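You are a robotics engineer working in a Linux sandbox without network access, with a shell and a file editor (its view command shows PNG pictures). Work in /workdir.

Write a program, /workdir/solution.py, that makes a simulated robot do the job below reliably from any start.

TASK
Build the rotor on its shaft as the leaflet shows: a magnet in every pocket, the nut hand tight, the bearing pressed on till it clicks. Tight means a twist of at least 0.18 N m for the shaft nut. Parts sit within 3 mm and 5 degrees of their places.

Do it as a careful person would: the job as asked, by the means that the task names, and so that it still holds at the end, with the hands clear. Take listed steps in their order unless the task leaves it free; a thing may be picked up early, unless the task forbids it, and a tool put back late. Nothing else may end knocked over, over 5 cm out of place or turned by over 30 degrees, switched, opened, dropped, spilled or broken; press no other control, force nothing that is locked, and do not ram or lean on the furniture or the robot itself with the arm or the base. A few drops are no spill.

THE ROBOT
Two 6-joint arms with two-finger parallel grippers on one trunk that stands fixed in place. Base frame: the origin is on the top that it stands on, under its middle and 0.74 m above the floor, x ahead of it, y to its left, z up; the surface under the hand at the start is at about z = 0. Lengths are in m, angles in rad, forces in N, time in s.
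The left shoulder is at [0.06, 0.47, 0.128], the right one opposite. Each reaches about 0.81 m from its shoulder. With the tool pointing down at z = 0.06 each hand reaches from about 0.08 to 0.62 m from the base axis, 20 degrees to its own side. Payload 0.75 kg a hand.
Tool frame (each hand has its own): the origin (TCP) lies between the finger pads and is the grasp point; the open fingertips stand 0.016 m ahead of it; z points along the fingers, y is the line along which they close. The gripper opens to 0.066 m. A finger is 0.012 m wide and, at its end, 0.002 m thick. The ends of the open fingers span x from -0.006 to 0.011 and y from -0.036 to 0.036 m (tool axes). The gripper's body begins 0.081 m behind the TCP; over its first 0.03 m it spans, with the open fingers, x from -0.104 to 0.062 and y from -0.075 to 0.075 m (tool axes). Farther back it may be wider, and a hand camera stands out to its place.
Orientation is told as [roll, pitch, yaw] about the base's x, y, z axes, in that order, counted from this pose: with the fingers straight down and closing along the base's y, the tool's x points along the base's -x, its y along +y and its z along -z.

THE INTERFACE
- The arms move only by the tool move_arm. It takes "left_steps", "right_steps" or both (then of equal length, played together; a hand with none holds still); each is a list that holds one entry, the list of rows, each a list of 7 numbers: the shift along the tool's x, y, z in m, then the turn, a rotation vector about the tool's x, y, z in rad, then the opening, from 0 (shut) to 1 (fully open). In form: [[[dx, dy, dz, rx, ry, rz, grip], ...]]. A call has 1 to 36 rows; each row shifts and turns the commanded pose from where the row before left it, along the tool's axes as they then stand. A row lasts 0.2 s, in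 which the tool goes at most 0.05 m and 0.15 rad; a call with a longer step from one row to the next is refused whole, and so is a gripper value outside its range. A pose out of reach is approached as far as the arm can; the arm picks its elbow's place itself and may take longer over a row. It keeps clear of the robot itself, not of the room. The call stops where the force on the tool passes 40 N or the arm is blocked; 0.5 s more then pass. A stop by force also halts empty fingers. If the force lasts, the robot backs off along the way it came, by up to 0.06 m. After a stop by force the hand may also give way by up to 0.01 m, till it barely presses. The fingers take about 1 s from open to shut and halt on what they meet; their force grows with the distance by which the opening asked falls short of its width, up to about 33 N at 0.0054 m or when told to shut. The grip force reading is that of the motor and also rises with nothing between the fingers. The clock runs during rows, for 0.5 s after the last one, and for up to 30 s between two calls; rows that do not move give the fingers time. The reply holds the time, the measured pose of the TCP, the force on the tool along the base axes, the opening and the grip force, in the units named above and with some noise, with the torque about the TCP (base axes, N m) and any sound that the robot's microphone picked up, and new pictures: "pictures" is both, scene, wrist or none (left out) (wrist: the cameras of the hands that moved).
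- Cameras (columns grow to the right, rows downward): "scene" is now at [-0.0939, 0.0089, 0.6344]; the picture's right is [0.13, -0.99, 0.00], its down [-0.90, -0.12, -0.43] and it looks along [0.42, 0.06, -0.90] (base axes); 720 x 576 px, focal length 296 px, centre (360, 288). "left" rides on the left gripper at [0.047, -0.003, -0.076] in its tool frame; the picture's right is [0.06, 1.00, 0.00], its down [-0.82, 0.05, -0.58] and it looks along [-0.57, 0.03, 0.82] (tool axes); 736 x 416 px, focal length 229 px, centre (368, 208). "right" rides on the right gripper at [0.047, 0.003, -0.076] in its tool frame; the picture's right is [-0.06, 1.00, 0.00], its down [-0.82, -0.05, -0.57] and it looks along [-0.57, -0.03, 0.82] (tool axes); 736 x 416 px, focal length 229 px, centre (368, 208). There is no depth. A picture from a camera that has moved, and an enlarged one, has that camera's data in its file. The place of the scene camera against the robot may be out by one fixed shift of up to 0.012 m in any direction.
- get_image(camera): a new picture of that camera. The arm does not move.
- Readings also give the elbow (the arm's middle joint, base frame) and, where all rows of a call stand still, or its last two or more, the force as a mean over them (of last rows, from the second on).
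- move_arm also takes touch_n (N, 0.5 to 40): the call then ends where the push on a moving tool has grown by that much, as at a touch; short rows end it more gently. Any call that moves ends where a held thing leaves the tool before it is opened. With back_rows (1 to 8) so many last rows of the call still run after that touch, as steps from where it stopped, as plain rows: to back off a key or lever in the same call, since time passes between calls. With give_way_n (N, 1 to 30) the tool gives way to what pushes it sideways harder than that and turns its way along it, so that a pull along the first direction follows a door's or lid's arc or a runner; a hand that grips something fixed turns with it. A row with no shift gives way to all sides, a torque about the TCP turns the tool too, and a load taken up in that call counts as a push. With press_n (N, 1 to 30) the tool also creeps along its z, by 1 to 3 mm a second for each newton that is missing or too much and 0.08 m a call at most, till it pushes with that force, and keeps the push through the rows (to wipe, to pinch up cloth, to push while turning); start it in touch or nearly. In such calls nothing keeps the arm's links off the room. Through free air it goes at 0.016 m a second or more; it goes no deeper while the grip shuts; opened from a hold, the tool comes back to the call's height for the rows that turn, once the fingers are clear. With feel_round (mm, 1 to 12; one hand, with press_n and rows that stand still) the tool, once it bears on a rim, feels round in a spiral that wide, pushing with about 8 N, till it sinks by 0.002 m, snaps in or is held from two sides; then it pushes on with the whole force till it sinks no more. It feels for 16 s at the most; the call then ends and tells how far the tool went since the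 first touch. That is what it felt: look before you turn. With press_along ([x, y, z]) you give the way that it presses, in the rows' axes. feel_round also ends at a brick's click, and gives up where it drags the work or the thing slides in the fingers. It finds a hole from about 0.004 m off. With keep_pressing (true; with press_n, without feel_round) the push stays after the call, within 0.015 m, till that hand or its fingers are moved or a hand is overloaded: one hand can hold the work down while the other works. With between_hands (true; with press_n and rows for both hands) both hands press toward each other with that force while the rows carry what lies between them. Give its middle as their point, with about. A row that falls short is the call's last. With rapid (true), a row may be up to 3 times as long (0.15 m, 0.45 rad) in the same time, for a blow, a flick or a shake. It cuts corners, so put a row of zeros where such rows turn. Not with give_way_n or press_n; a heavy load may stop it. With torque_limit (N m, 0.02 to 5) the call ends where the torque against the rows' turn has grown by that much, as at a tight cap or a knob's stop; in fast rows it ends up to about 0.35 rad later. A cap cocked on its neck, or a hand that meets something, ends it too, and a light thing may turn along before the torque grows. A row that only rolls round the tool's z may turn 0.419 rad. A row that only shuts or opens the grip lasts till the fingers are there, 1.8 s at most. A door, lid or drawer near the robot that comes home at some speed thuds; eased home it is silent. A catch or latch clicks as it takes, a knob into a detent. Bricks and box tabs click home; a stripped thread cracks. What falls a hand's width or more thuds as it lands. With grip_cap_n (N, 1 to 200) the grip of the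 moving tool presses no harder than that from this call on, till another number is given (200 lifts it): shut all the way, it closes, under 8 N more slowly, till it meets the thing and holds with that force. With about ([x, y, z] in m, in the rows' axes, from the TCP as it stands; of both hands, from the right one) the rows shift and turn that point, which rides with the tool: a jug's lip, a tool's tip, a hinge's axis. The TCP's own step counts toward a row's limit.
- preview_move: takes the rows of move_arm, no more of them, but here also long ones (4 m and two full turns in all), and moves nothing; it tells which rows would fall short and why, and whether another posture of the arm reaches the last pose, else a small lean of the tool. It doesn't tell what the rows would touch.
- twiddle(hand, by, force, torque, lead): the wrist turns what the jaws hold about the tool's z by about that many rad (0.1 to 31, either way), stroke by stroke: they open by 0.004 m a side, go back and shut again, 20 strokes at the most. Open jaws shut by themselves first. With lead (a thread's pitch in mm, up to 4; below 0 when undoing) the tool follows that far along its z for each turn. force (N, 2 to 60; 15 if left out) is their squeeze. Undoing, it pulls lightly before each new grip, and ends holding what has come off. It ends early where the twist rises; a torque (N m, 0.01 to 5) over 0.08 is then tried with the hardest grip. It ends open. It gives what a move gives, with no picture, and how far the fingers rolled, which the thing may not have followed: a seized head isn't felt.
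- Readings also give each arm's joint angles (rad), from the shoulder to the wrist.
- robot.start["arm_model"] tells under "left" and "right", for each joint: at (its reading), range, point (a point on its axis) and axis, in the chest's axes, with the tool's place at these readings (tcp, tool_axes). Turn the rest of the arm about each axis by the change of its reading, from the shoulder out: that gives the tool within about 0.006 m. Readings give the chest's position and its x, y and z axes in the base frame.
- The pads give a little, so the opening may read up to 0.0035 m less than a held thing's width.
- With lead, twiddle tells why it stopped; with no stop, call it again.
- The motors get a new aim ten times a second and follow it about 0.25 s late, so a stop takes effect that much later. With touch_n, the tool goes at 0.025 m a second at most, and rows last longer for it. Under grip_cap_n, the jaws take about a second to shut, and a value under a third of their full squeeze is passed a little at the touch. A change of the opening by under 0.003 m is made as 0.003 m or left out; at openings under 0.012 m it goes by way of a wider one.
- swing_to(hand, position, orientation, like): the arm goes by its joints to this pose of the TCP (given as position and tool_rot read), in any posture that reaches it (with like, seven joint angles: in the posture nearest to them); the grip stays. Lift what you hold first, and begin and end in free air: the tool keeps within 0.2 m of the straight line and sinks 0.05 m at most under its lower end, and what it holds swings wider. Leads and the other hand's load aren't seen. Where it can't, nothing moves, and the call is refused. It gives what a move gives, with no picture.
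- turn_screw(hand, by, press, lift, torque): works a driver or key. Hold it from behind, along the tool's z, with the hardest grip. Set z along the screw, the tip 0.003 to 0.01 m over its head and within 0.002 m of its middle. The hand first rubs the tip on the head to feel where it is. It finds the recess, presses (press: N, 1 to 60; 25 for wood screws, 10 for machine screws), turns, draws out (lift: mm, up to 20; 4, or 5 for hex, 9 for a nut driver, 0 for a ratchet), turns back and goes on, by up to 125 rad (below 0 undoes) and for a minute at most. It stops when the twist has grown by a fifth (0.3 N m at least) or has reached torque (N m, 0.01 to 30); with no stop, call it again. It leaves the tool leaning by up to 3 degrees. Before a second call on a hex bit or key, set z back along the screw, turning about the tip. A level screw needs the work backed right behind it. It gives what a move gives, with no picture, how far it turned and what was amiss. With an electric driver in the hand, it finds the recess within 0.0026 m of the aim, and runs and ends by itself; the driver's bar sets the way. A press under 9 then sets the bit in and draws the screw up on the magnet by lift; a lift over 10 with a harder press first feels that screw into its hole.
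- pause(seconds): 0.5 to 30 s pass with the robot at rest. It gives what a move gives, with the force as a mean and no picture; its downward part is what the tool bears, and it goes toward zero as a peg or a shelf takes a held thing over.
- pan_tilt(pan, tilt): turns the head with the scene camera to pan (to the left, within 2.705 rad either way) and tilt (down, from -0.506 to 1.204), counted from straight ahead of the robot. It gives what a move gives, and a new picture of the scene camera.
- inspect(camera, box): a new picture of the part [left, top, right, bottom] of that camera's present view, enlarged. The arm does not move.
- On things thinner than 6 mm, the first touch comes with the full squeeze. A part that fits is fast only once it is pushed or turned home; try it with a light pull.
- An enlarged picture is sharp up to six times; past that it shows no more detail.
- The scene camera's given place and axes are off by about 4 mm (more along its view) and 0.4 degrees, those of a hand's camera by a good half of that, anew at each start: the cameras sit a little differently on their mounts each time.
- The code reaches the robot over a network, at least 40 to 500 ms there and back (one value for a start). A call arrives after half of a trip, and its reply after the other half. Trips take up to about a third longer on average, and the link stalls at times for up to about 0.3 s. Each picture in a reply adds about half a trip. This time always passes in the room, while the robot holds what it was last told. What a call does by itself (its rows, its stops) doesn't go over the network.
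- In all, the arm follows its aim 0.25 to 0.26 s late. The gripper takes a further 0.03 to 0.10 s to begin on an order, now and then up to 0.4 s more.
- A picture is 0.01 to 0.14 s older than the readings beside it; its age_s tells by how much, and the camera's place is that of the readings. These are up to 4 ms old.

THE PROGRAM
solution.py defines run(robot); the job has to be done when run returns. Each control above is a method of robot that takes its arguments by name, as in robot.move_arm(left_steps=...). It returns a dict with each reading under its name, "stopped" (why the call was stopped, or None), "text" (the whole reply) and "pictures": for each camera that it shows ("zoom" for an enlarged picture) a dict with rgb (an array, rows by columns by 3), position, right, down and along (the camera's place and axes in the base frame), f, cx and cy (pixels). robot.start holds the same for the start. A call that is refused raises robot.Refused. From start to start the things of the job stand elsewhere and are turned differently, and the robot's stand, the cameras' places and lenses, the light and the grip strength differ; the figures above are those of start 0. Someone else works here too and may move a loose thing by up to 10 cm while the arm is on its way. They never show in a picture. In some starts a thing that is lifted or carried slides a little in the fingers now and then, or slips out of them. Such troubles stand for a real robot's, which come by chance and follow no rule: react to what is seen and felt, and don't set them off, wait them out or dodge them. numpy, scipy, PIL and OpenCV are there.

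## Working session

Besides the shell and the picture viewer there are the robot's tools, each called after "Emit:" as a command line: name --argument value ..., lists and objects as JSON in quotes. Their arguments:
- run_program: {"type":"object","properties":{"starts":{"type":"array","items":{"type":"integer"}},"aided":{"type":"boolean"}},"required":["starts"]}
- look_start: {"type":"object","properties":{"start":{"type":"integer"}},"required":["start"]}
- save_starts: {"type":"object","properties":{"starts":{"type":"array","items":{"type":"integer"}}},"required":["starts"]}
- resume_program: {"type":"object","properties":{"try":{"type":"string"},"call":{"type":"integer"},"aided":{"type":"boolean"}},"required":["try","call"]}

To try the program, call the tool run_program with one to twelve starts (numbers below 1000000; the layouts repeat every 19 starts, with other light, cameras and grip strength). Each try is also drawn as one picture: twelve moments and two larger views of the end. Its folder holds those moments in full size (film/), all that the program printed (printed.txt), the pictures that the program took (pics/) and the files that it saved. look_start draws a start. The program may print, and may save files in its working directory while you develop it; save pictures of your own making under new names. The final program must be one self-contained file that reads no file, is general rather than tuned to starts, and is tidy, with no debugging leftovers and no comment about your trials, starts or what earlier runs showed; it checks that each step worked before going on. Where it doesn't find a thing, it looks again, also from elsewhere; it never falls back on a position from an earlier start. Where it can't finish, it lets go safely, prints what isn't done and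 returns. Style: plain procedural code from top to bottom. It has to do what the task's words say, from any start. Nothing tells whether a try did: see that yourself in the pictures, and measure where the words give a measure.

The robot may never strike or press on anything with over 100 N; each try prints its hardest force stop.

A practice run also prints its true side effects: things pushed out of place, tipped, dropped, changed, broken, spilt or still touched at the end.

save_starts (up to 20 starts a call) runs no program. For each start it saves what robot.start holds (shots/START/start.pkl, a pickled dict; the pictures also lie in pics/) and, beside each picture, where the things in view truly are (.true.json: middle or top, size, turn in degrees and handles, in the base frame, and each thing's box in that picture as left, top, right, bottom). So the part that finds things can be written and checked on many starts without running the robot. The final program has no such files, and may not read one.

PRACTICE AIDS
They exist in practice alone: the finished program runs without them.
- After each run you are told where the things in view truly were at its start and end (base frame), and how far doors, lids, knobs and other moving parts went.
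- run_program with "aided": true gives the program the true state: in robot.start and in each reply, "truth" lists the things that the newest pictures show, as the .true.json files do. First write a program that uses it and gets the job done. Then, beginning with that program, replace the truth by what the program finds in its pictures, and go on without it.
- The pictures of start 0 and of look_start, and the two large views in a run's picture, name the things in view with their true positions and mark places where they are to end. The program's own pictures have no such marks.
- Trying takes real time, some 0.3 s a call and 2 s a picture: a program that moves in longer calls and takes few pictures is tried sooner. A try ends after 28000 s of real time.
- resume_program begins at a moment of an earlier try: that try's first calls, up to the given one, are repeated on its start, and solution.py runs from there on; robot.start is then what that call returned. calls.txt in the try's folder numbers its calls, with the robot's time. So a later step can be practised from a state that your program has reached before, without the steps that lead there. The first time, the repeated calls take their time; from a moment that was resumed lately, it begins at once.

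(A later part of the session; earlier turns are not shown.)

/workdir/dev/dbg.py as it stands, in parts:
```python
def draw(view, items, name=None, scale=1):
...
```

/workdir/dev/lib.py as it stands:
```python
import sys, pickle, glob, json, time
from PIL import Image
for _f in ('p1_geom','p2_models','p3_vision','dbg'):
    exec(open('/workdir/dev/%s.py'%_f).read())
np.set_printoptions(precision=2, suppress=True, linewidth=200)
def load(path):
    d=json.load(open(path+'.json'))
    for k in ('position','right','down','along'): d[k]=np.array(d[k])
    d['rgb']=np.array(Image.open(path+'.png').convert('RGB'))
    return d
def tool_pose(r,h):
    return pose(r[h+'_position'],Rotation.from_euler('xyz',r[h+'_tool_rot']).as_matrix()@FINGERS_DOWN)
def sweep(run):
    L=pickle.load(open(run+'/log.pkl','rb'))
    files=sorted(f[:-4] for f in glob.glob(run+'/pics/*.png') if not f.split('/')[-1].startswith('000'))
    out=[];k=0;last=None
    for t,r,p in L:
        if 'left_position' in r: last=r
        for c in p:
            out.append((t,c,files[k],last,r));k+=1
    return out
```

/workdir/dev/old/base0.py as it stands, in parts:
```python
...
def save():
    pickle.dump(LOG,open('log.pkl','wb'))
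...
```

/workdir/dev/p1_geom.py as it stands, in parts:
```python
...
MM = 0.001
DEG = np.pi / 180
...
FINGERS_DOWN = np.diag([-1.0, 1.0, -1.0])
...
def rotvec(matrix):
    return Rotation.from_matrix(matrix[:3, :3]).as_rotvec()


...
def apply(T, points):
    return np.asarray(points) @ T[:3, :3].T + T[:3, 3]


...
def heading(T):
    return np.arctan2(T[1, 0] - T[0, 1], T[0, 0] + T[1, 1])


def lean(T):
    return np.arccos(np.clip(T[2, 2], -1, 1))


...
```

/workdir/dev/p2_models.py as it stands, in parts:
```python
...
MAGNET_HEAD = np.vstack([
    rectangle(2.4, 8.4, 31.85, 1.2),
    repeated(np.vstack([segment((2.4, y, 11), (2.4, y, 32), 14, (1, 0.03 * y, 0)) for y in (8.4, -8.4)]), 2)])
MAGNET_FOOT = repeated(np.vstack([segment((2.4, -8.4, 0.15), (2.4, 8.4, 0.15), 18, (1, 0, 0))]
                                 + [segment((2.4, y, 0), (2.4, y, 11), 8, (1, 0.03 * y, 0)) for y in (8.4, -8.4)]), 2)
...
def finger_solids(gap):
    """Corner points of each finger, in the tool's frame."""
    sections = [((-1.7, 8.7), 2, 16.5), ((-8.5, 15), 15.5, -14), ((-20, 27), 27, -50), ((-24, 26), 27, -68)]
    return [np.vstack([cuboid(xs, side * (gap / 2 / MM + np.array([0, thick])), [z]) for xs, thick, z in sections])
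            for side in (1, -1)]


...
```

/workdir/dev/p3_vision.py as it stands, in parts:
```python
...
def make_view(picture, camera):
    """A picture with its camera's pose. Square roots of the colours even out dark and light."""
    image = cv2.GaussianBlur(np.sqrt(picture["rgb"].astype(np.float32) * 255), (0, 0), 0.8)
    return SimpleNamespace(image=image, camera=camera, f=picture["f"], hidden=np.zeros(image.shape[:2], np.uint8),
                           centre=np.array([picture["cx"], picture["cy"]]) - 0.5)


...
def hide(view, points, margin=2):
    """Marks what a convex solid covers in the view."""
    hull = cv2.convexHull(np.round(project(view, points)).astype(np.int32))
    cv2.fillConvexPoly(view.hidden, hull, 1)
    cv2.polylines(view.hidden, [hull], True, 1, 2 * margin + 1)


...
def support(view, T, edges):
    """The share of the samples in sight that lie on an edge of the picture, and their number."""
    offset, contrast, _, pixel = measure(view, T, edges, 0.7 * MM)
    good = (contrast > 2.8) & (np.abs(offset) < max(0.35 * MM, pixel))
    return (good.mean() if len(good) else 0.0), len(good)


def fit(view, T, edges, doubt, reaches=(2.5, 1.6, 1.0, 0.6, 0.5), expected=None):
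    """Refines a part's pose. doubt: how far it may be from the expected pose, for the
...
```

```bash
cd /workdir; grep -v "locate\|keyway\|calib\|scene" runs/012_start3/log.txt | cut -c1-200 | head -150
```

```text
[ 28    53s] stand [205.4   1.7   0.  179.9   0. ]
[ 28    53s] ===== first disc checkpoint 28
[ 32    61s] lying disc 1.00 [173.6 240.1  13.5  -0.    0.1]
[ 35    64s] lying disc 0.96 [174.  240.2  13.5  -0.    0.2]
[ 38    68s]    settled z 29.6 [ 0.4  0.  -0.1 -0.   0.2  0.1] F [0.53, -1.39, -1.03] gap 66.0
[ 39    70s]    shut z 29.6 [-0.2 -0.2 -0.1  0.1 -0.  -0.4] F [0.94, -1.12, 0.02] gap 53.2
[ 41    72s] held disc 0.90 of 26 [ 0.09  0.17 -1.07 -0.09  2.38  1.18] in hand [ 3.48  0.17 15.15] at [ 171.9  242.3   44.  -138.8    3.1]
[ 45    78s] held disc 0.75 of 26 [ 0.29 -0.23 -0.8   1.09  0.7   1.29] in hand [ 3.78 -0.05 14.34] at [204.9   1.9 135.4 178.5   1.3]
[ 52    87s]    over z 117.1 [-0.2  0.5 -1.4  0.3  0.2  0.1] F [0.03, 0.96, -1.92] gap 53.2
[ 53    89s]    lower 92.6 z 110.0 [ 0.2  0.4  2.9 -0.1 -0.1  0.1] F [1.01, -1.41, 0.48] gap 53.2
[ 54    91s]    lower 85.5 z 103.1 [-0.1  0.3  3.1 -0.1 -0.2  0.1] F [0.72, -1.57, 0.66] gap 53.2
[ 55    97s]    wiggled z 102.8 [ 0.1  0.3  2.7  0.1 -0.1  0.4] F [2.3, -5.49, 1.88] gap 53.2
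[ 56    99s]    lower 78.2 z 98.3 [ 0.3  0.7  5.6 -0.1 -0.3 -0.4] F [0.66, 0.5, 9.03] gap 53.2
[ 57   105s]    wiggled z 96.2 [ 0.2  0.5  0.9  0.3 -0.3 -0.4] F [1.82, -5.12, 1.14] gap 53.2
[ 58   107s]    lower 71.7 z 95.8 [ 0.2  0.4  9.5 -0.3 -0.4 -0.8] F [0.18, 2.0, 11.2] gap 53.2
[ 59   112s]    wiggled z 90.6 [ 0.6  0.3 -2.1  0.4 -0.4 -0.7] F [2.02, -6.24, 0.4] gap 53.2
[ 59   112s] reached 76.13348528653663
[ 61   116s] ===== stack checkpoint 61
[ 65   122s] lying stack 1.00 [291.8 176.7  -0.   54.    0.1]
[ 69   126s] lying stack 1.00 [291.8 176.7   0.1  54.    0.1]
[ 70   128s]    settled z 28.0 [-0.  -0.1 -0.4 -0.1  0.2 -0. ] F [-0.19, -0.51, 1.3] gap 66.0
[ 71   130s]    shut z 27.5 [ 0.2 -0.3 -0.9 -0.2  0.1 -0. ] F [0.21, -0.39, 2.82] gap 53.2
[ 73   132s] held stack 0.98 of 1 [-0.05 -0.01  0.21  0.08 -0.27 -0.  ] in hand [ 3.85 -0.01 27.61] at [ 290.3  177.9   28.4 -126.1    0.1]
[ 77   137s] held stack 0.99 of 1 [-0.01 -0.03 -0.05  0.07  0.03 -0.07] in hand [ 3.84 -0.05 27.55] at [ 206.6    3.3  134.4 -179.8    0.3]
[ 86   149s]    over z 130.5 [ 1.6  0.8 -1.   0.2  0.  -0.1] F [0.31, -0.35, -3.88] gap 53.2
[ 87   151s]    lower 93.0 z 122.4 [ 0.   0.1  1.9 -0.2 -0.1  0.3] F [0.2, -0.76, -2.18] gap 53.2
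[ 88   153s]    lower 84.9 z 114.0 [ 0.1 -0.2  1.6 -0.1  0.  -0.1] F [-0.3, 0.28, -2.21] gap 53.2
[ 89   155s]    lower 76.4 z 105.0 [0.2 0.1 1.1 0.1 0.1 0.2] F [-0.23, 1.47, -1.31] gap 53.2
[ 90   157s]    lower 67.5 z 96.9 [0.5 0.2 1.9 0.2 0.  0.2] F [-0.29, 1.44, -1.57] gap 53.2
[ 91   159s]    lower 59.4 z 88.9 [ 0.5  0.2  2.   0.3 -0.   0.1] F [-0.36, 1.94, -1.42] gap 53.2
[ 92   161s]    lower 51.4 z 80.0 [0.2 0.2 1.1 0.4 0.2 0.2] F [-0.29, 1.42, -2.02] gap 53.2
[ 93   163s]    lower 46.3 z 77.1 [ 0.5  0.3  3.3  0.2 -0.1  0. ] F [-0.38, 0.22, -2.11] gap 53.2
[ 93   163s] reached 49.57585898627971
[ 95   167s] ===== magnet 1 checkpoint 95
[100   177s] lying magnet 1.00 [ 175.8 -238.5    5.4    0.1    0.1]
[104   181s] lying magnet 1.00 [ 175.7 -238.6    5.2   -0.1    0.1]
[105   183s]    settled z 30.7 [ 0.6 -0.1  0.4  0.2  0.1  0.3] F [0.27, 0.54, 1.24] gap 29.0
[106   184s]    shut z 30.6 [ 0.6 -0.3  0.3  0.1  0.1 -0. ] F [0.22, -0.17, 6.4] gap 15.8
[108   186s] held magnet 0.80 of 26 [ 0.37 -0.07 -2.29  0.1   4.66 -0.26] in hand [ 4.45 -0.07 28.31] at [ 174.6 -239.1   32.7   -0.4    4.9]
[112   192s] held magnet 0.94 of 26 [-1.33  0.06 -1.63  0.03 -5.59 -0.06] in hand [ 3.11 -0.   26.68] at [188.5  -7.9 100.6  29.5   5.9]
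[113   192s] stack 0.99 [ 205.9    1.5   49.7 -179.9    0.1]
[118   199s]    over z 111.3 [ 1.3 -0.5  0.3 -0.3 -0.4 -0.2] F [0.13, -0.53, 0.13] gap 15.8
[119   201s]    lower 78.6 z 107.7 [ 0.2 -0.3  2.5  0.1 -0.2 -0. ] F [0.07, -0.58, 8.24] gap 15.8
[120   203s]    lower 75.1 z 100.3 [-0.2 -0.6 -1.4 -0.1 -0.  -0.1] F [-0.27, -1.64, -0.06] gap 15.8
[121   205s]    lower 68.3 z 98.8 [-0.3 -0.3  3.9  0.3  0.1 -0.1] F [-0.3, -1.19, 11.35] gap 15.8
[121   205s] reached 72.1617628082654
[122   205s] held magnet 0.98 of 1 [ 0.22  0.11 -0.18 -0.    0.23 -0.  ] in hand [ 3.34  0.11 26.5 ] at [186.9  -8.3  72.3  30.    0.3]
[124   209s] ===== magnet 2 checkpoint 124
[128   214s] lying magnet 1.00 [ 231.8 -238.8    5.4   -0.1    0. ]
[134   221s] lying magnet 1.00 [ 231.8 -238.8    5.5   -0.2    0.1]
[137   225s]    settled z 30.7 [ 0.4  0.   0.4 -0.1 -0.1  0.1] F [1.53, 2.53, 0.3] gap 28.8
[138   227s]    shut z 30.8 [-0.3 -0.7  0.5 -0.  -0.   0.3] F [1.71, 2.75, -0.04] gap 15.8
[140   229s] held magnet 0.96 of 26 [-0.53  0.06 -2.35 -0.02  1.43  0.04] in hand [ 2.67  0.06 28.41] at [ 231.5 -240.    29.9   -0.1    1.5]
[145   237s] held magnet 0.98 of 26 [ 0.79 -0.15  0.46  0.18 -2.4  -0.31] in hand [ 3.47 -0.09 28.86] at [205.4 -20.1  97.2  89.9   2.3]
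[146   237s] stack 0.98 [205.7   2.2  49.3 179.9   0.1]
[148   240s]    over z 114.1 [ 0.2  0.4  1.   0.2 -0.1 -0. ] F [0.34, 0.73, 0.36] gap 15.8
[149   242s]    lower 79.3 z 113.0 [ 0.4  1.2  4.9  0.5 -0.2  0.2] F [-0.14, -0.9, 9.78] gap 15.8
[150   248s]    wiggled z 113.0 [ 0.9  3.2  3.   0.8 -0.4 -0. ] F [0.47, 1.44, 2.14] gap 15.8
[151   250s]    lower 78.1 z 112.7 [ 1.   2.7  5.8  1.1 -0.2  0. ] F [0.29, 2.01, 12.84] gap 15.8
[152   256s]    wiggled z 111.7 [-0.  -0.2  2.   0.3 -0.2 -0.1] F [-1.53, -4.09, 3.07] gap 15.8
[153   257s]    lower 76.9 z 105.7 [ 0.1  0.   0.   0.  -0.1 -0.1] F [-0.21, -1.22, 4.01] gap 15.8
[154   259s]    lower 70.9 z 100.3 [-0.1 -0.   0.6  0.2 -0.1 -0.1] F [-0.16, -1.09, 1.45] gap 15.8
[154   259s] reached 71.46864868867864
[155   259s] held magnet 0.87 of 1 [ 0.05 -0.06  0.12  0.08  0.51 -0.1 ] in hand [ 3.52 -0.15 28.99] at [205.6 -19.6  71.3  89.9   0.2]
[157   263s] ===== magnet 3 checkpoint 157
[161   270s] lying magnet 1.00 [ 176.  -138.6    5.4   -0.2    0.1]
[166   275s] lying magnet 1.00 [ 176.  -138.5    5.2   -0.1    0.1]
[168   278s]    settled z 30.9 [ 0.4  0.   0.5 -0.1 -0.1 -0.4] F [0.08, -0.39, 0.8] gap 28.8
[169   280s]    shut z 31.1 [-0.2  0.3  0.8  0.1  0.1 -0.4] F [-0.13, -0.42, -0.24] gap 15.8
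[171   282s] held magnet 0.98 of 26 [ 0.03 -0.34 -2.31  0.04  2.4  -0.06] in hand [ 3.25 -0.34 28.83] at [ 175.7 -138.1   30.1   -0.1    2.6]
[178   294s] held magnet 0.95 of 1 [-1.39  0.05 -0.2   0.06 -2.6  -0.12] in hand [ 1.86 -0.29 28.63] at [222.5  -7.   99.3 149.9   2.6]
[179   294s] stack 0.98 [205.3   2.1  49.4 179.8   0.1]
[183   300s]    over z 112.4 [ 0.1 -0.4 -0.5  0.  -0.2 -0.1] F [-0.26, -0.61, -0.57] gap 15.8
[184   302s]    lower 77.8 z 107.9 [ 0.3  0.6  1.5  0.  -0.2 -0.1] F [0.1, 0.02, 4.11] gap 15.8
[185   303s]    lower 73.3 z 102.8 [ 0.2 -0.3  0.9  0.1 -0.1  0. ] F [0.0, -0.24, 5.12] gap 15.8
[186   305s]    lower 68.3 z 98.7 [ 0.2 -0.4  1.8  0.1 -0.1  0.1] F [-0.09, -0.67, 7.5] gap 15.8
[186   305s] reached 70.06377158218113
[187   305s] held magnet 0.95 of 1 [-0.33  0.44 -0.22  0.1  -0.78 -0.14] in hand [ 1.53  0.15 28.41] at [222.1  -8.3  70.3 150.    0.9]
[189   309s] ===== magnet 4 checkpoint 189
[193   314s] lying magnet 0.98 [ 233.6 -138.1    4.6   -0.1    0.1]
[196   317s] lying magnet 0.97 [ 233.8 -138.5    4.4   -0.3    0.1]
[198   320s]    settled z 30.7 [-0.3  0.4  0.3  0.  -0.  -0.1] F [-0.05, 0.17, 0.84] gap 28.8
[199   322s]    shut z 30.7 [-0.1  0.2  0.3  0.  -0.  -0.3] F [-0.22, 0.9, 0.53] gap 15.8
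[201   324s] held magnet 0.84 of 26 [ 0.33 -0.68 -2.73  0.23  3.09 -0.56] in hand [ 3.93 -0.68 27.92] at [ 234.  -139.5   29.7   -0.5    2.9]
[206   334s] held magnet 0.88 of 1 [ 0.43  0.52  0.26 -0.02  0.88 -0.01] in hand [ 4.36 -0.16 28.18] at [ 222.3   12.1   95.4 -150.2    1.1]
[207   334s] stack 1.00 [205.6   1.8  49.7 179.9   0. ]
[211   339s]    over z 112.8 [ 0.2 -0.4  0.1 -0.3 -0.2 -0.1] F [-0.1, -1.35, -0.78] gap 15.8
[212   341s]    lower 78.4 z 110.3 [-0.5  2.   3.5  0.5 -0.   0. ] F [0.38, 1.45, 3.37] gap 15.8
[213   347s]    wiggled z 111.2 [ 0.4  0.8  3.9  0.5 -0.   0. ] F [-0.39, -1.12, -1.39] gap 15.8
[214   349s]    lower 76.8 z 110.1 [ 0.8  1.7  4.9  0.9 -0.2 -0.1] F [-0.73, -1.44, 8.72] gap 15.8
[215   354s]    wiggled z 110.1 [ 0.4  1.4  3.1  0.5 -0.  -0. ] F [-0.82, -4.1, 1.67] gap 15.8
[216   356s]    lower 75.7 z 110.0 [ 0.5  2.2  5.9  0.7 -0.3 -0.1] F [-0.81, -2.01, 11.24] gap 15.8
[217   362s]    wiggled z 110.1 [ 1.   1.3  3.1  0.6 -0.   0. ] F [-1.28, -4.47, 3.32] gap 15.8
[217   362s] reached 81.67710986067645
[218   362s] held magnet 0.71 of 26 [ 1.91  0.18  1.67 -0.09  5.37  0.03] in hand [ 6.27  0.02 29.86] at [ 223.    13.1   79.9 -150.     5.1]
[225   370s] held magnet 0.98 of 26 [-2.09  0.23  0.3  -0.15 -4.88  0.33] in hand [ 2.27  0.07 28.48] at [ 224.5   13.    96.3 -150.5    4.6]
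[226   370s] stack 0.99 [ 205.5    1.8   49.7 -178.5    0. ]
[231   377s]    over z 113.2 [ 0.2 -0.   0.5  0.1  0.   0.2] F [0.6, 1.63, 0.06] gap 15.8
[232   379s]    lower 78.8 z 106.8 [-0.4 -0.6 -0.4  0.1 -0.   0.1] F [0.6, 0.46, 0.74] gap 15.8
[233   381s]    lower 72.3 z 100.3 [-0.6 -0.7 -0.5 -0.1 -0.   0.1] F [0.24, -0.31, 0.85] gap 15.8
[233   381s] reached 71.86329685450684
[234   381s] held magnet 0.68 of 26 [ 4.99 -0.73  1.3  -0.16 12.08  0.15] in hand [ 7.26 -0.66 29.79] at [ 219.     8.8   70.6 -148.5   12.2]
[236   384s] ===== magnet 5 checkpoint 236
[240   390s] lying magnet 1.00 [ 231.9 -188.8    5.4   -0.2    0.1]
[243   392s] lying magnet 1.00 [ 232.  -188.8    5.6   -0.1    0.1]
[246   397s]    settled z 30.6 [-0.7  0.1  0.3  0.2  0.1 -0.1] F [0.0, -0.35, -0.1] gap 28.8
[247   398s]    shut z 30.7 [-0.7  0.1  0.4  0.2  0.1  0. ] F [0.33, 0.13, 0.0] gap 15.8
[249   400s] held magnet 0.91 of 26 [-1.36  0.23 -2.34 -0.06 -0.06  0.07] in hand [ 1.41  0.23 28.4 ] at [ 231.8 -190.4   28.6   -0.     0.3]
[253   407s] held magnet 1.00 of 1 [-0.15 -0.46 -0.27  0.01 -0.59 -0.01] in hand [ 1.26 -0.23 28.13] at [205.1  22.6  99.2  90.    0.3]
[254   407s] stack 0.99 [ 205.3    1.8   49.6 -178.6    0. ]
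[259   414s]    over z 113.5 [ 0.3  1.3  1.1  0.2 -0.1  0.1] F [0.3, -0.47, -1.73] gap 15.8
[260   416s]    lower 79.4 z 109.0 [-0.   0.9  1.5  0.2 -0.1  0.1] F [0.87, 3.42, 0.3] gap 15.8
[261   418s]    lower 74.9 z 106.4 [ 0.1  0.6  3.4  0.2 -0.1  0.1] F [0.65, 1.77, 4.23] gap 15.8
[262   424s]    wiggled z 104.5 [-0.1 -0.   1.1  0.1 -0.1 -0. ] F [0.69, 2.37, -0.73] gap 15.8
[263   425s]    lower 70.4 z 100.4 [ 0.5  0.1  1.9  0.3 -0.  -0.1] F [0.21, 1.22, 0.93] gap 15.8
[263   425s] reached 72.26487668833492
[264   425s] held magnet 0.69 of 26 [ 3.96 -0.16  1.59 -0.1  10.37  0.12] in hand [ 5.23 -0.39 29.72] at [205.6  18.8  70.7  91.2  10.1]
[266   429s] ===== magnet 6 checkpoint 266
[270   436s] lying magnet 1.00 [ 175.8 -188.6    5.7    0.     0. ]
[273   438s] lying magnet 1.00 [ 176.1 -188.5    5.1   -0.3    0. ]
[274   441s]    settled z 30.6 [ 0.6  0.1  0.2  0.1 -0.  -0.2] F [0.12, 0.19, 2.98] gap 28.8
[275   442s]    shut z 30.6 [0.6 0.1 0.2 0.1 0.  0. ] F [0.18, -0.39, 7.63] gap 15.8
[277   444s] held magnet 0.92 of 26 [-0.06  0.02 -2.44 -0.    1.73  0.02] in hand [ 4.05  0.02 28.1 ] at [ 175.2 -189.8   31.3   -0.2    1.7]
[282   454s] held magnet 0.90 of 1 [ 0.8  -0.07 -0.16  0.14  1.29 -0.56] in hand [ 4.86 -0.05 27.94] at [188.2  11.6  96.3 150.3   1.4]
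[283   454s] stack 1.00 [ 205.4    1.8   49.6 -178.9    0. ]
[285   458s]    over z 113.3 [ 0.  -0.2  0.8  0.1 -0.2  0. ] F [-0.54, -2.08, -1.06] gap 15.8
[286   459s]    lower 79.2 z 108.7 [-0.1  0.6  1.4  0.1 -0.2  0.1] F [-0.36, 0.7, 4.48] gap 15.8
[287   461s]    lower 74.5 z 108.6 [ 0.7  1.8  5.9  0.7 -0.2 -0.1] F [-0.32, -1.49, 13.39] gap 15.8
[288   467s]    wiggled z 108.8 [ 0.9  1.7  3.1  0.5 -0.   0.2] F [-0.34, 0.09, 6.02] gap 15.8
[289   468s]    lower 74.6 z 108.6 [ 0.9  1.6  5.9  0.9 -0.2 -0. ] F [0.65, 0.52, 11.78] gap 15.8
[290   474s]    wiggled z 109.0 [ 1.9  1.1  3.4  0.3 -0.3  0. ] F [-0.75, -2.46, 2.64] gap 15.8
[291   476s]    lower 74.8 z 108.7 [ 1.8  1.6  5.8  0.5 -0.2 -0. ] F [0.35, -2.64, 9.87] gap 15.8
[292   482s]    wiggled z 109.0 [ 0.6  0.9  3.2  0.6 -0.3 -0. ] F [-0.33, -3.04, 2.56] gap 15.8
[292   482s] reached 80.79688669801935
[293   482s] held magnet 0.67 of 26 [-1.14 -0.12 -1.82 -0.02 -3.77  0.09] in hand [ 3.71 -0.17 26.12] at [186.7  15.3  82.7 151.    3.8]
[299   489s] held magnet 0.94 of 26 [-1.22  0.06 -1.82 -0.02 -3.91  0.17] in hand [ 3.64  0.01 26.12] at [185.8  11.6 100.1 150.9   3.9]
[300   489s] stack 1.00 [ 205.3    1.7   49.8 -179.4    0. ]
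[305   496s]    over z 108.6 [-0.  -0.3 -1.8 -0.2  0.1 -0.2] F [0.76, 1.82, -1.07] gap 15.8
[306   498s]    lower 76.5 z 104.1 [ 0.1 -0.2  1.5  0.1 -0.1 -0.3] F [0.41, 1.45, 1.0] gap 15.8
[307   499s]    lower 72.0 z 98.8 [ 0.3 -0.4  0.7  0.3 -0.  -0.3] F [-0.21, -0.02, 2.79] gap 15.8
[308   501s]    lower 68.3 z 98.7 [ 0.3 -0.2  4.4  0.4  0.  -0.4] F [-0.58, -4.46, 7.67] gap 15.8
[309   507s]    wiggled z 99.7 [ 0.4 -0.8  4.   0.6 -0.2 -0.2] F [-0.22, -1.3, -1.09] gap 15.8
[310   508s]    lower 68.3 z 98.8 [ 0.4 -0.3  4.5  0.6 -0.2 -0.2] F [-0.79, -3.71, 3.34] gap 15.8
[311   514s]    wiggled z 98.8 [ 0.5 -0.3  3.   0.5 -0.2 -0.1] F [-0.28, -2.49, 2.81] gap 15.8
[312   516s]    lower 68.3 z 98.8 [ 0.6 -0.2  4.5  0.5 -0.1 -0.4] F [-0.67, -4.43, 2.52] gap 15.8
[313   522s]    wiggled z 98.8 [ 0.2 -0.2  3.   0.   0.1 -0.4] F [-1.38, -5.15, 1.58] gap 15.8
[313   522s] reached 72.70534958018507
[314   522s] held magnet 0.67 of 26 [-0.35  0.95  1.66  0.02  1.03  0.07] in hand [ 3.29  0.97 27.79] at [186.2  11.4  71.  151.4   0.9]
[316   525s] ===== second disc checkpoint 316
[321   537s] lying disc 1.00 [171.4 143.8  13.2   0.    0.1]
```

View /workdir/runs/012_start3/film.png

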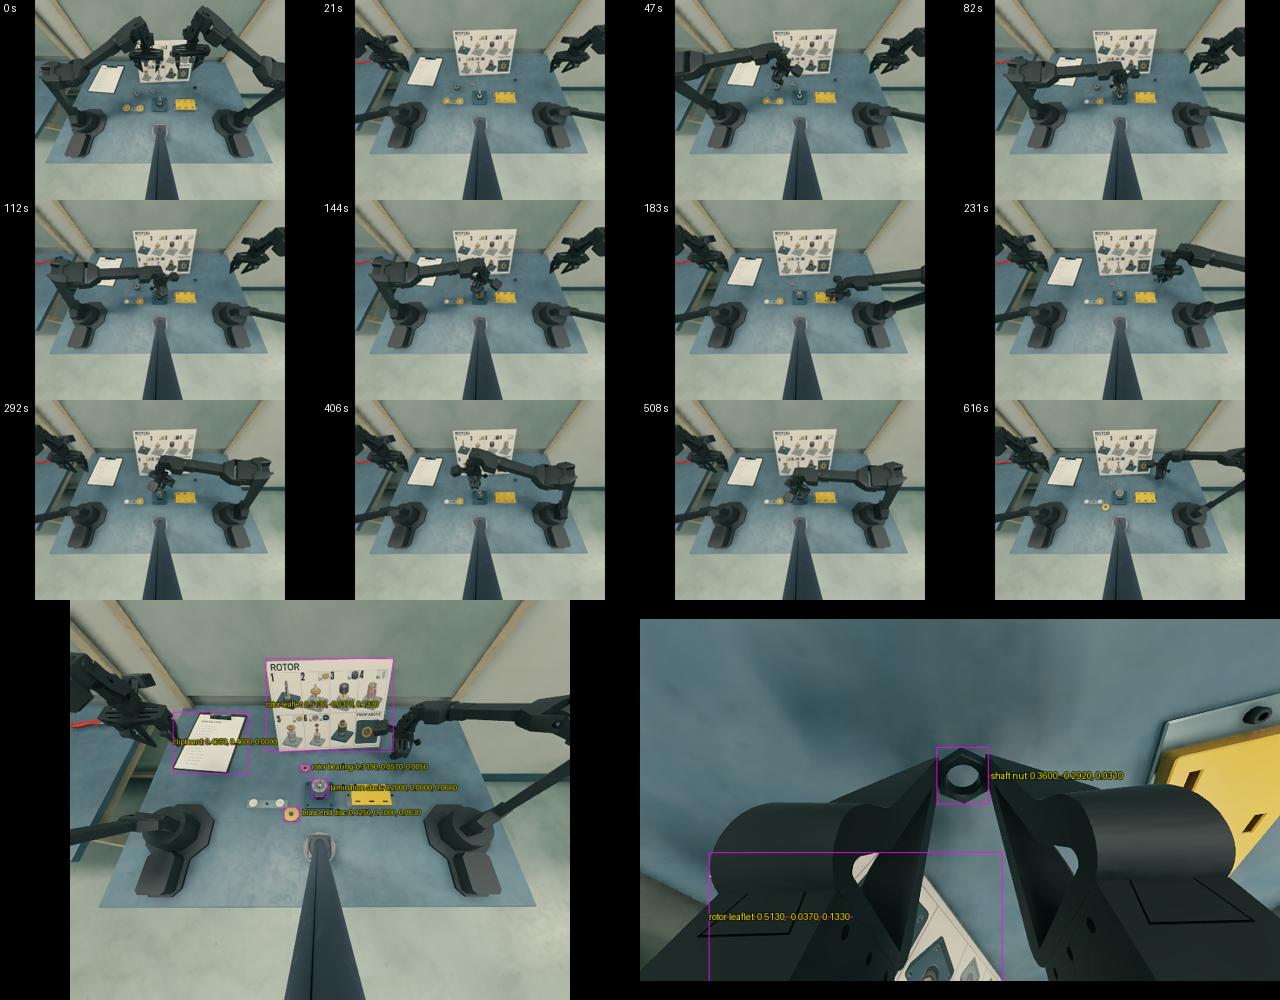

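```bash
cd /workdir; grep -v "locate\|calib\|scene" runs/012_start3/log.txt | cut -c1-260 | sed -n '/second disc/,$p' | head -50; python3 dev/show.py 012_start3 41 45 108 112 113 218 226 293 300 -c 3 -s 0.85 -k 1
```

```text
[316   525s] ===== second disc checkpoint 316
[321   537s] lying disc 1.00 [171.4 143.8  13.2   0.    0.1]
[321   537s] keyway [3.88 3.56 3.05 2.58 1.94 1.86 1.43 1.41]
[324   540s] lying disc 0.89 [171.7 143.9  12.8  -0.    0.3]
[324   540s] keyway [4.67 4.6  4.06 3.37 2.7  2.22 2.07 1.91]
[327   544s]    settled z 28.7 [-0.5  0.3 -0.4  0.2  0.1  0.2] F [-0.81, 1.92, -0.3] gap 66.0
[328   545s]    shut z 28.5 [ 0.9  0.  -0.6  0.  -0.2  0.6] F [-0.09, 0.91, 1.09] gap 53.0
[330   548s] held disc 0.88 of 1 [-0.21  0.08 -0.44  0.39  0.45 -0.89] in hand [ 4.05  0.08 15.21] at [169.4 145.3  39.6 151.8   1.6]
[331   549s]    >> move_arm stopped in row 6 (left hand): the held thing left the tool; the commanded pose is now the measured one ['stopped in row 6 (left hand): the held thing left the tool; the commanded pose is now the measured one']
[334   553s] held disc 0.28 of 26 [ -1.29   0.9    0.96   0.15 -11.99   0.71] in hand [ 2.76  0.99 16.17] at [206.9   0.8 132.4 178.9  11.9]
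[338   558s]    >> move_arm stopped in row 3 (left hand): the force on the tool passed its limit at 42 N (the readings are from after the stop); the commanded pose is now the measured one ['stopped in row 3 (left hand): the force on the tool passed its limit a
[339   560s]    >> move_arm stopped in row 3 (left hand): the force on the tool passed its limit at 41 N (the readings are from after the stop); the commanded pose is now the measured one ['stopped in row 3 (left hand): the force on the tool passed its limit a
[341   562s]    >> move_arm stopped in row 2 (left hand): the force on the tool passed its limit at 41 N (the readings are from after the stop); the commanded pose is now the measured one ['stopped in row 2 (left hand): the force on the tool passed its limit a
[342   563s]    >> move_arm stopped in row 4 (left hand): the force on the tool passed its limit at 46 N (the readings are from after the stop); the commanded pose is now the measured one ['stopped in row 4 (left hand): the force on the tool passed its limit a
[342   563s]    over z 137.9 [-0.4 -0.9 18.7 -2.2 -0.6 -0.4] F [-1.9, 5.66, 37.04] gap 0.0
[343   565s]    lower 112.6 z 137.9 [ 0.1 -0.1 10.1 -1.2 -0.2 -0.2] F [-4.95, 14.45, 27.15] gap 0.0
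[344   571s]    wiggled z 137.9 [ 0.3 -0.1  3.  -0.5 -0.1  0.6] F [-2.48, 3.41, 25.94] gap 0.0
[345   572s]    >> move_arm stopped in row 5 (left hand): the force on the tool passed its limit at 45 N (the readings are from after the stop); the commanded pose is now the measured one ['stopped in row 5 (left hand): the force on the tool passed its limit a
[345   572s]    lower 112.6 z 138.1 [-1.1 -0.5 10.2 -1.  -0.2  0.4] F [-0.3, 1.9, -0.3] gap 0.0
[346   578s]    wiggled z 137.8 [-0.5 -0.6  2.8 -1.1 -0.4 -0.1] F [-0.94, -0.73, 13.56] gap 0.2
[347   580s]    >> move_arm stopped in row 6 (left hand): the force on the tool passed its limit at 43 N (the readings are from after the stop); the commanded pose is now the measured one ['stopped in row 6 (left hand): the force on the tool passed its limit a
[347   580s]    lower 112.6 z 137.9 [-0.6 -1.1 10.1 -1.4 -0.2 -0.2] F [-3.9, 10.13, 39.46] gap 1.2
[348   585s]    wiggled z 137.8 [ 0.  -1.2  3.  -0.9 -0.4 -0.1] F [0.06, -1.94, 11.12] gap 0.0
[348   585s] reached 122.53072612674521
[350   589s] ===== nut checkpoint 350
[355   598s] lying nut 0.96 [ 365.  -291.1   -1.8   18.     0.2]
[362   606s] lying nut 1.00 [ 364.8 -291.2   -1.5   18.     0.2]
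[367   612s]    settled z 16.5 [-0.2 -0.1  0.2  0.1  0.2 -0. ] F [-0.62, 0.64, 1.47] gap 35.8
[368   614s]    shut z 16.6 [ 0.6 -1.4  0.3  0.1  0.2 -0.4] F [0.37, 0.09, 0.01] gap 23.2
[370   616s] held nut 0.97 of 1 [-0.81 -0.09  0.85 -0.01 -2.56  0.16] in hand [-2.05 -0.09 18.93] at [ 364.5 -290.1   23.9   18.     2.3]
```

View /workdir/tmp/m.png

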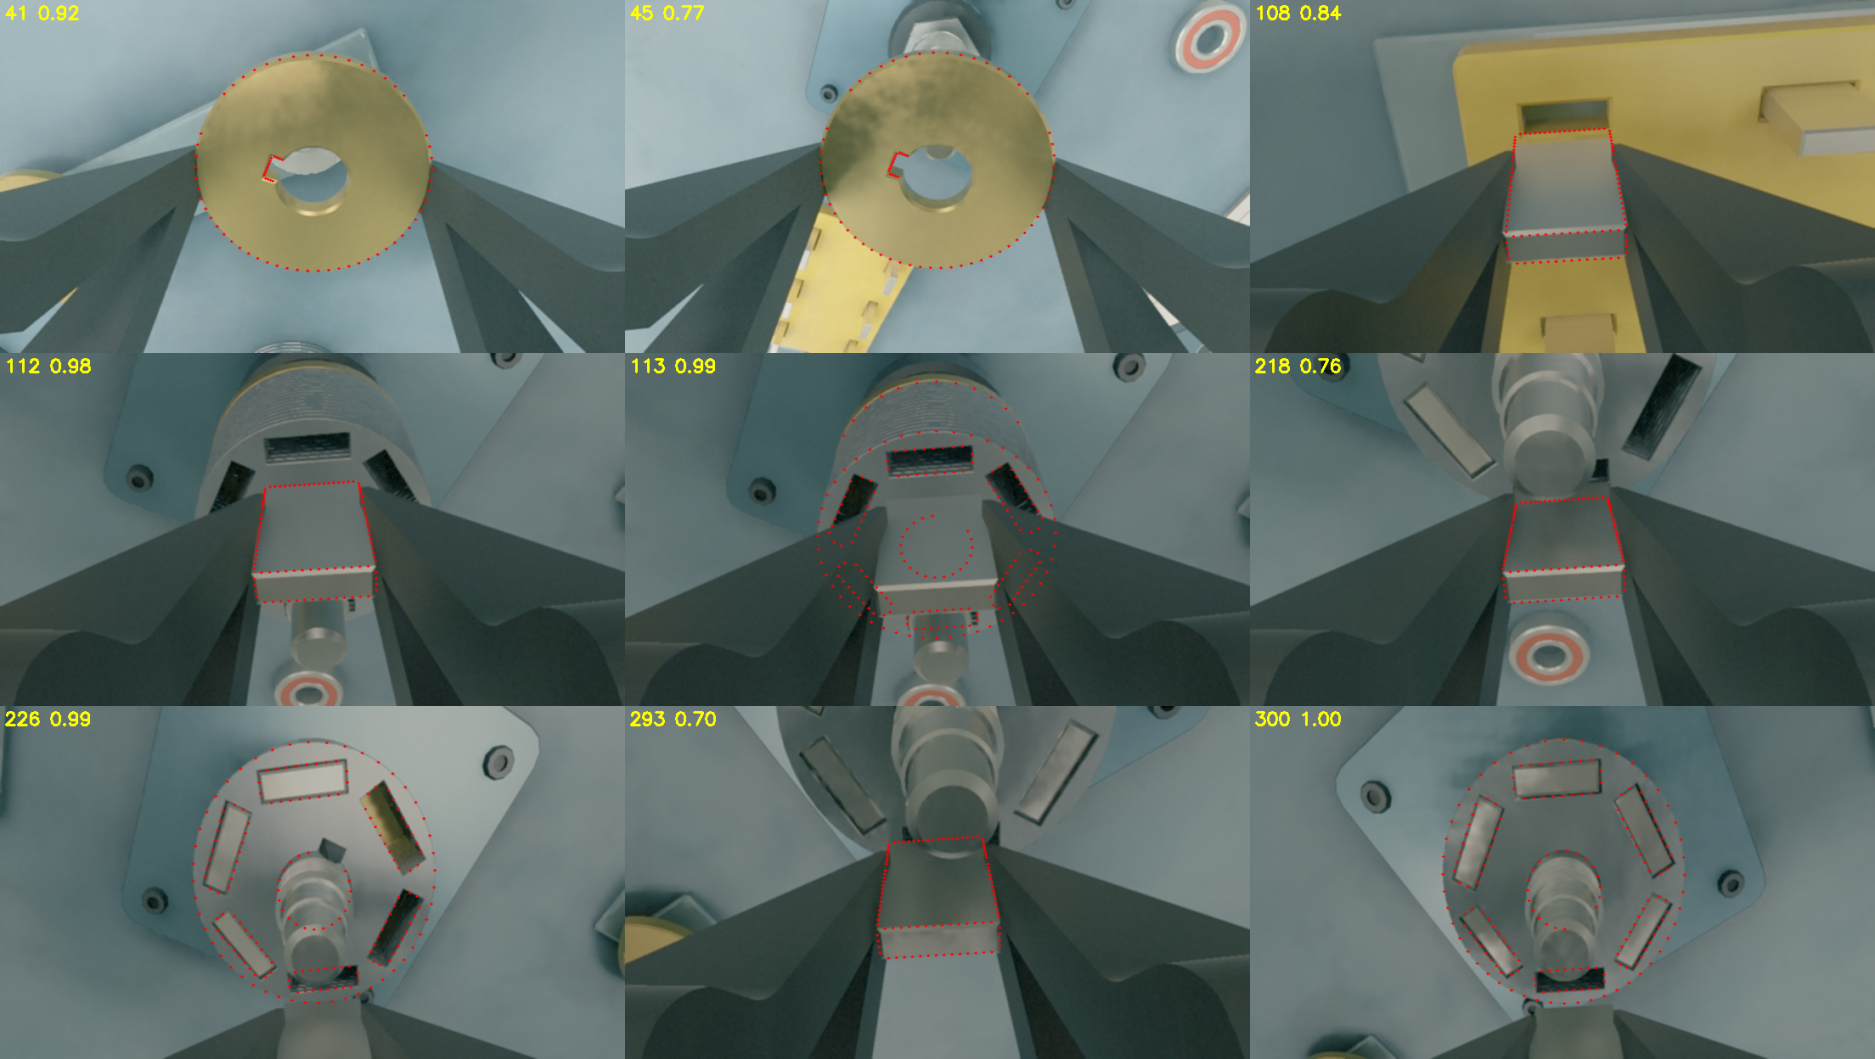

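```bash
cd /workdir; python3 dev/show.py 012_start3 146 155 330 -c 3 -s 0.8 -k 1
```

```text
(no output)
```

View /workdir/tmp/m.png

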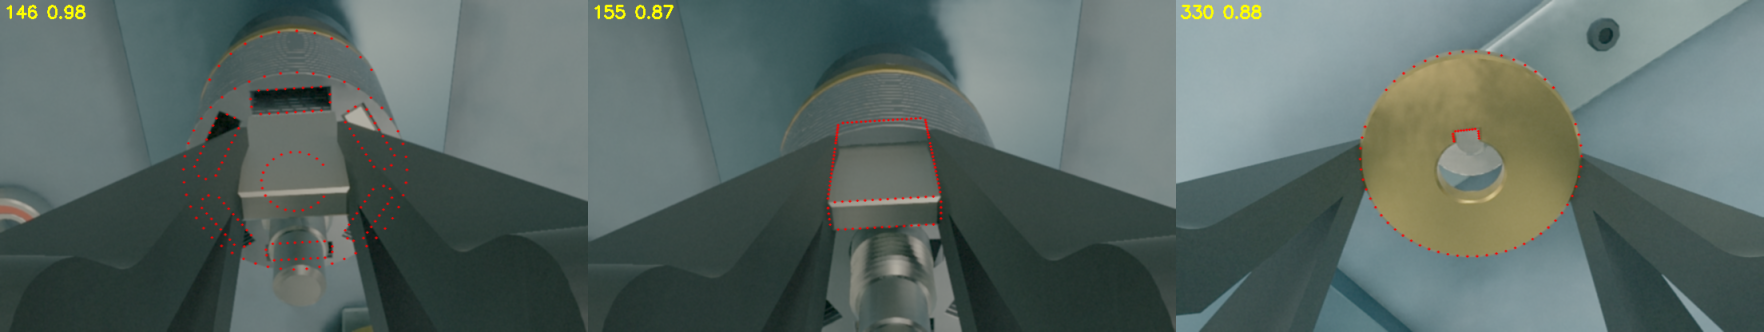

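```bash
cd /workdir; cat >> dev/lib.py <<'E'

_M={}
def view_of(run,n):
    run='/workdir/runs/'+run
    if run not in _M: _M[run]=pickle.load(open(run+'/meta.pkl','rb')),sorted(f for f in glob.glob(run+'/pics/*.png') if not f.split('/')[-1].startswith('000'))
    M,files=_M[run]; m=M[n]
    f=run+'/scene_%03d.jpg'%n
    if not glob.glob(f): f=files[M['pics'][n]]
    v=make_view(dict(rgb=np.array(Image.open(f).convert('RGB')),**m['pic']),m['camera'])
    if m['arm']:
        keep=v.camera; v.camera=m['arm']['mount']
        for s in finger_solids(m['arm']['gap']): hide(v,s)
        v.camera=keep
    return v,m
U=np.repeat([MM,DEG],3)
def xyh(T): return np.r_[T[:3, 3] / MM, heading(T) / DEG, lean(T) / DEG].round(1)
E
cat > tmp/t8.py <<'E'
exec(open('/workdir/dev/lib.py').read())
E=np.vstack([MAGNET_HEAD,MAGNET_FOOT])
for n in (108,112,140,145,171,178,201,206,225,249,253,277,282,299):
    v,m=view_of('012_start3',n); T=m['items'][0][1]
    for _ in range(3): T=fit(v,T,E,(3,1,4,1,6,1),(1,0.6,0.5,0.4,0.3))
    R=rotvec(T[:3,:3]@(FINGERS_DOWN if T[0,0]<0 else np.diag([1,-1,-1.])).T)/DEG
    print(n,T[:3,3]/MM,'top',apply(T,(0,0,0.032))/MM,R,'%.2f %d'%support(v,T,E))
v,m=view_of('012_start3',140); T=m['items'][0][1]
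a=draw(v,[],scale=2)[150:750,450:1050]
v,m=view_of('012_start3',145); b=draw(v,[],scale=2)[150:750,450:1050]
v,m=view_of('012_start3',171); c=draw(v,[],scale=2)[150:750,450:1050]
Image.fromarray(np.hstack([a,b,c])).save('tmp/m.png')
E
python3 tmp/t8.py
```

```text
108 [ 2.28  0.29 34.08] top [-1.54  0.62  2.31] [ 0.58  6.86 -0.31] 0.88 56
112 [ 4.39 -0.15 23.48] top [ 5.5   0.01 -8.5 ] [ 0.29 -1.98 -0.4 ] 1.00 40
140 [ 3.75 -0.11 25.68] top [ 3.51 -0.26 -6.31] [-0.26  0.44  0.33] 0.95 42
145 [ 3.24 -0.1  29.47] top [ 3.66  0.13 -2.53] [ 0.41 -0.75  0.06] 0.98 47
171 [ 4.68 -0.37 25.14] top [ 4.14 -0.12 -6.85] [ 0.46  0.98 -0.41] 1.00 46
178 [ 3.56  0.01 24.39] top [ 4.49 -0.03 -7.6 ] [-0.06 -1.66 -0.69] 0.97 40
201 [ 5.39 -0.37 24.13] top [ 4.46 -0.44 -7.86] [-0.14  1.66 -1.29] 0.91 45
206 [ 2.84  0.23 32.22] top [-0.24 -0.16  0.37] [-0.74  5.52 -1.05] 0.86 50
225 [ 2.25  0.13 28.52] top [ 2.78  0.08 -3.47] [-0.09 -0.95 -0.37] 0.98 43
249 [ 2.03 -0.24 26.87] top [ 2.47 -0.33 -5.13] [-0.16 -0.78  0.07] 1.00 41
253 [ 1.82 -0.23 26.76] top [ 2.54  0.08 -5.23] [ 0.56 -1.29  0.23] 1.00 41
277 [ 5.12 -0.09 25.31] top [ 4.72 -0.13 -6.69] [-0.09  0.72 -0.02] 0.93 46
282 [ 6.54  0.44 23.53] top [ 5.73  0.33 -8.46] [-0.22  1.44 -1.51] 0.88 48
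299 [ 4.26 -0.11 24.55] top [ 5.07 -0.1  -7.44] [ 0.01 -1.45 -0.17] 0.98 42
```

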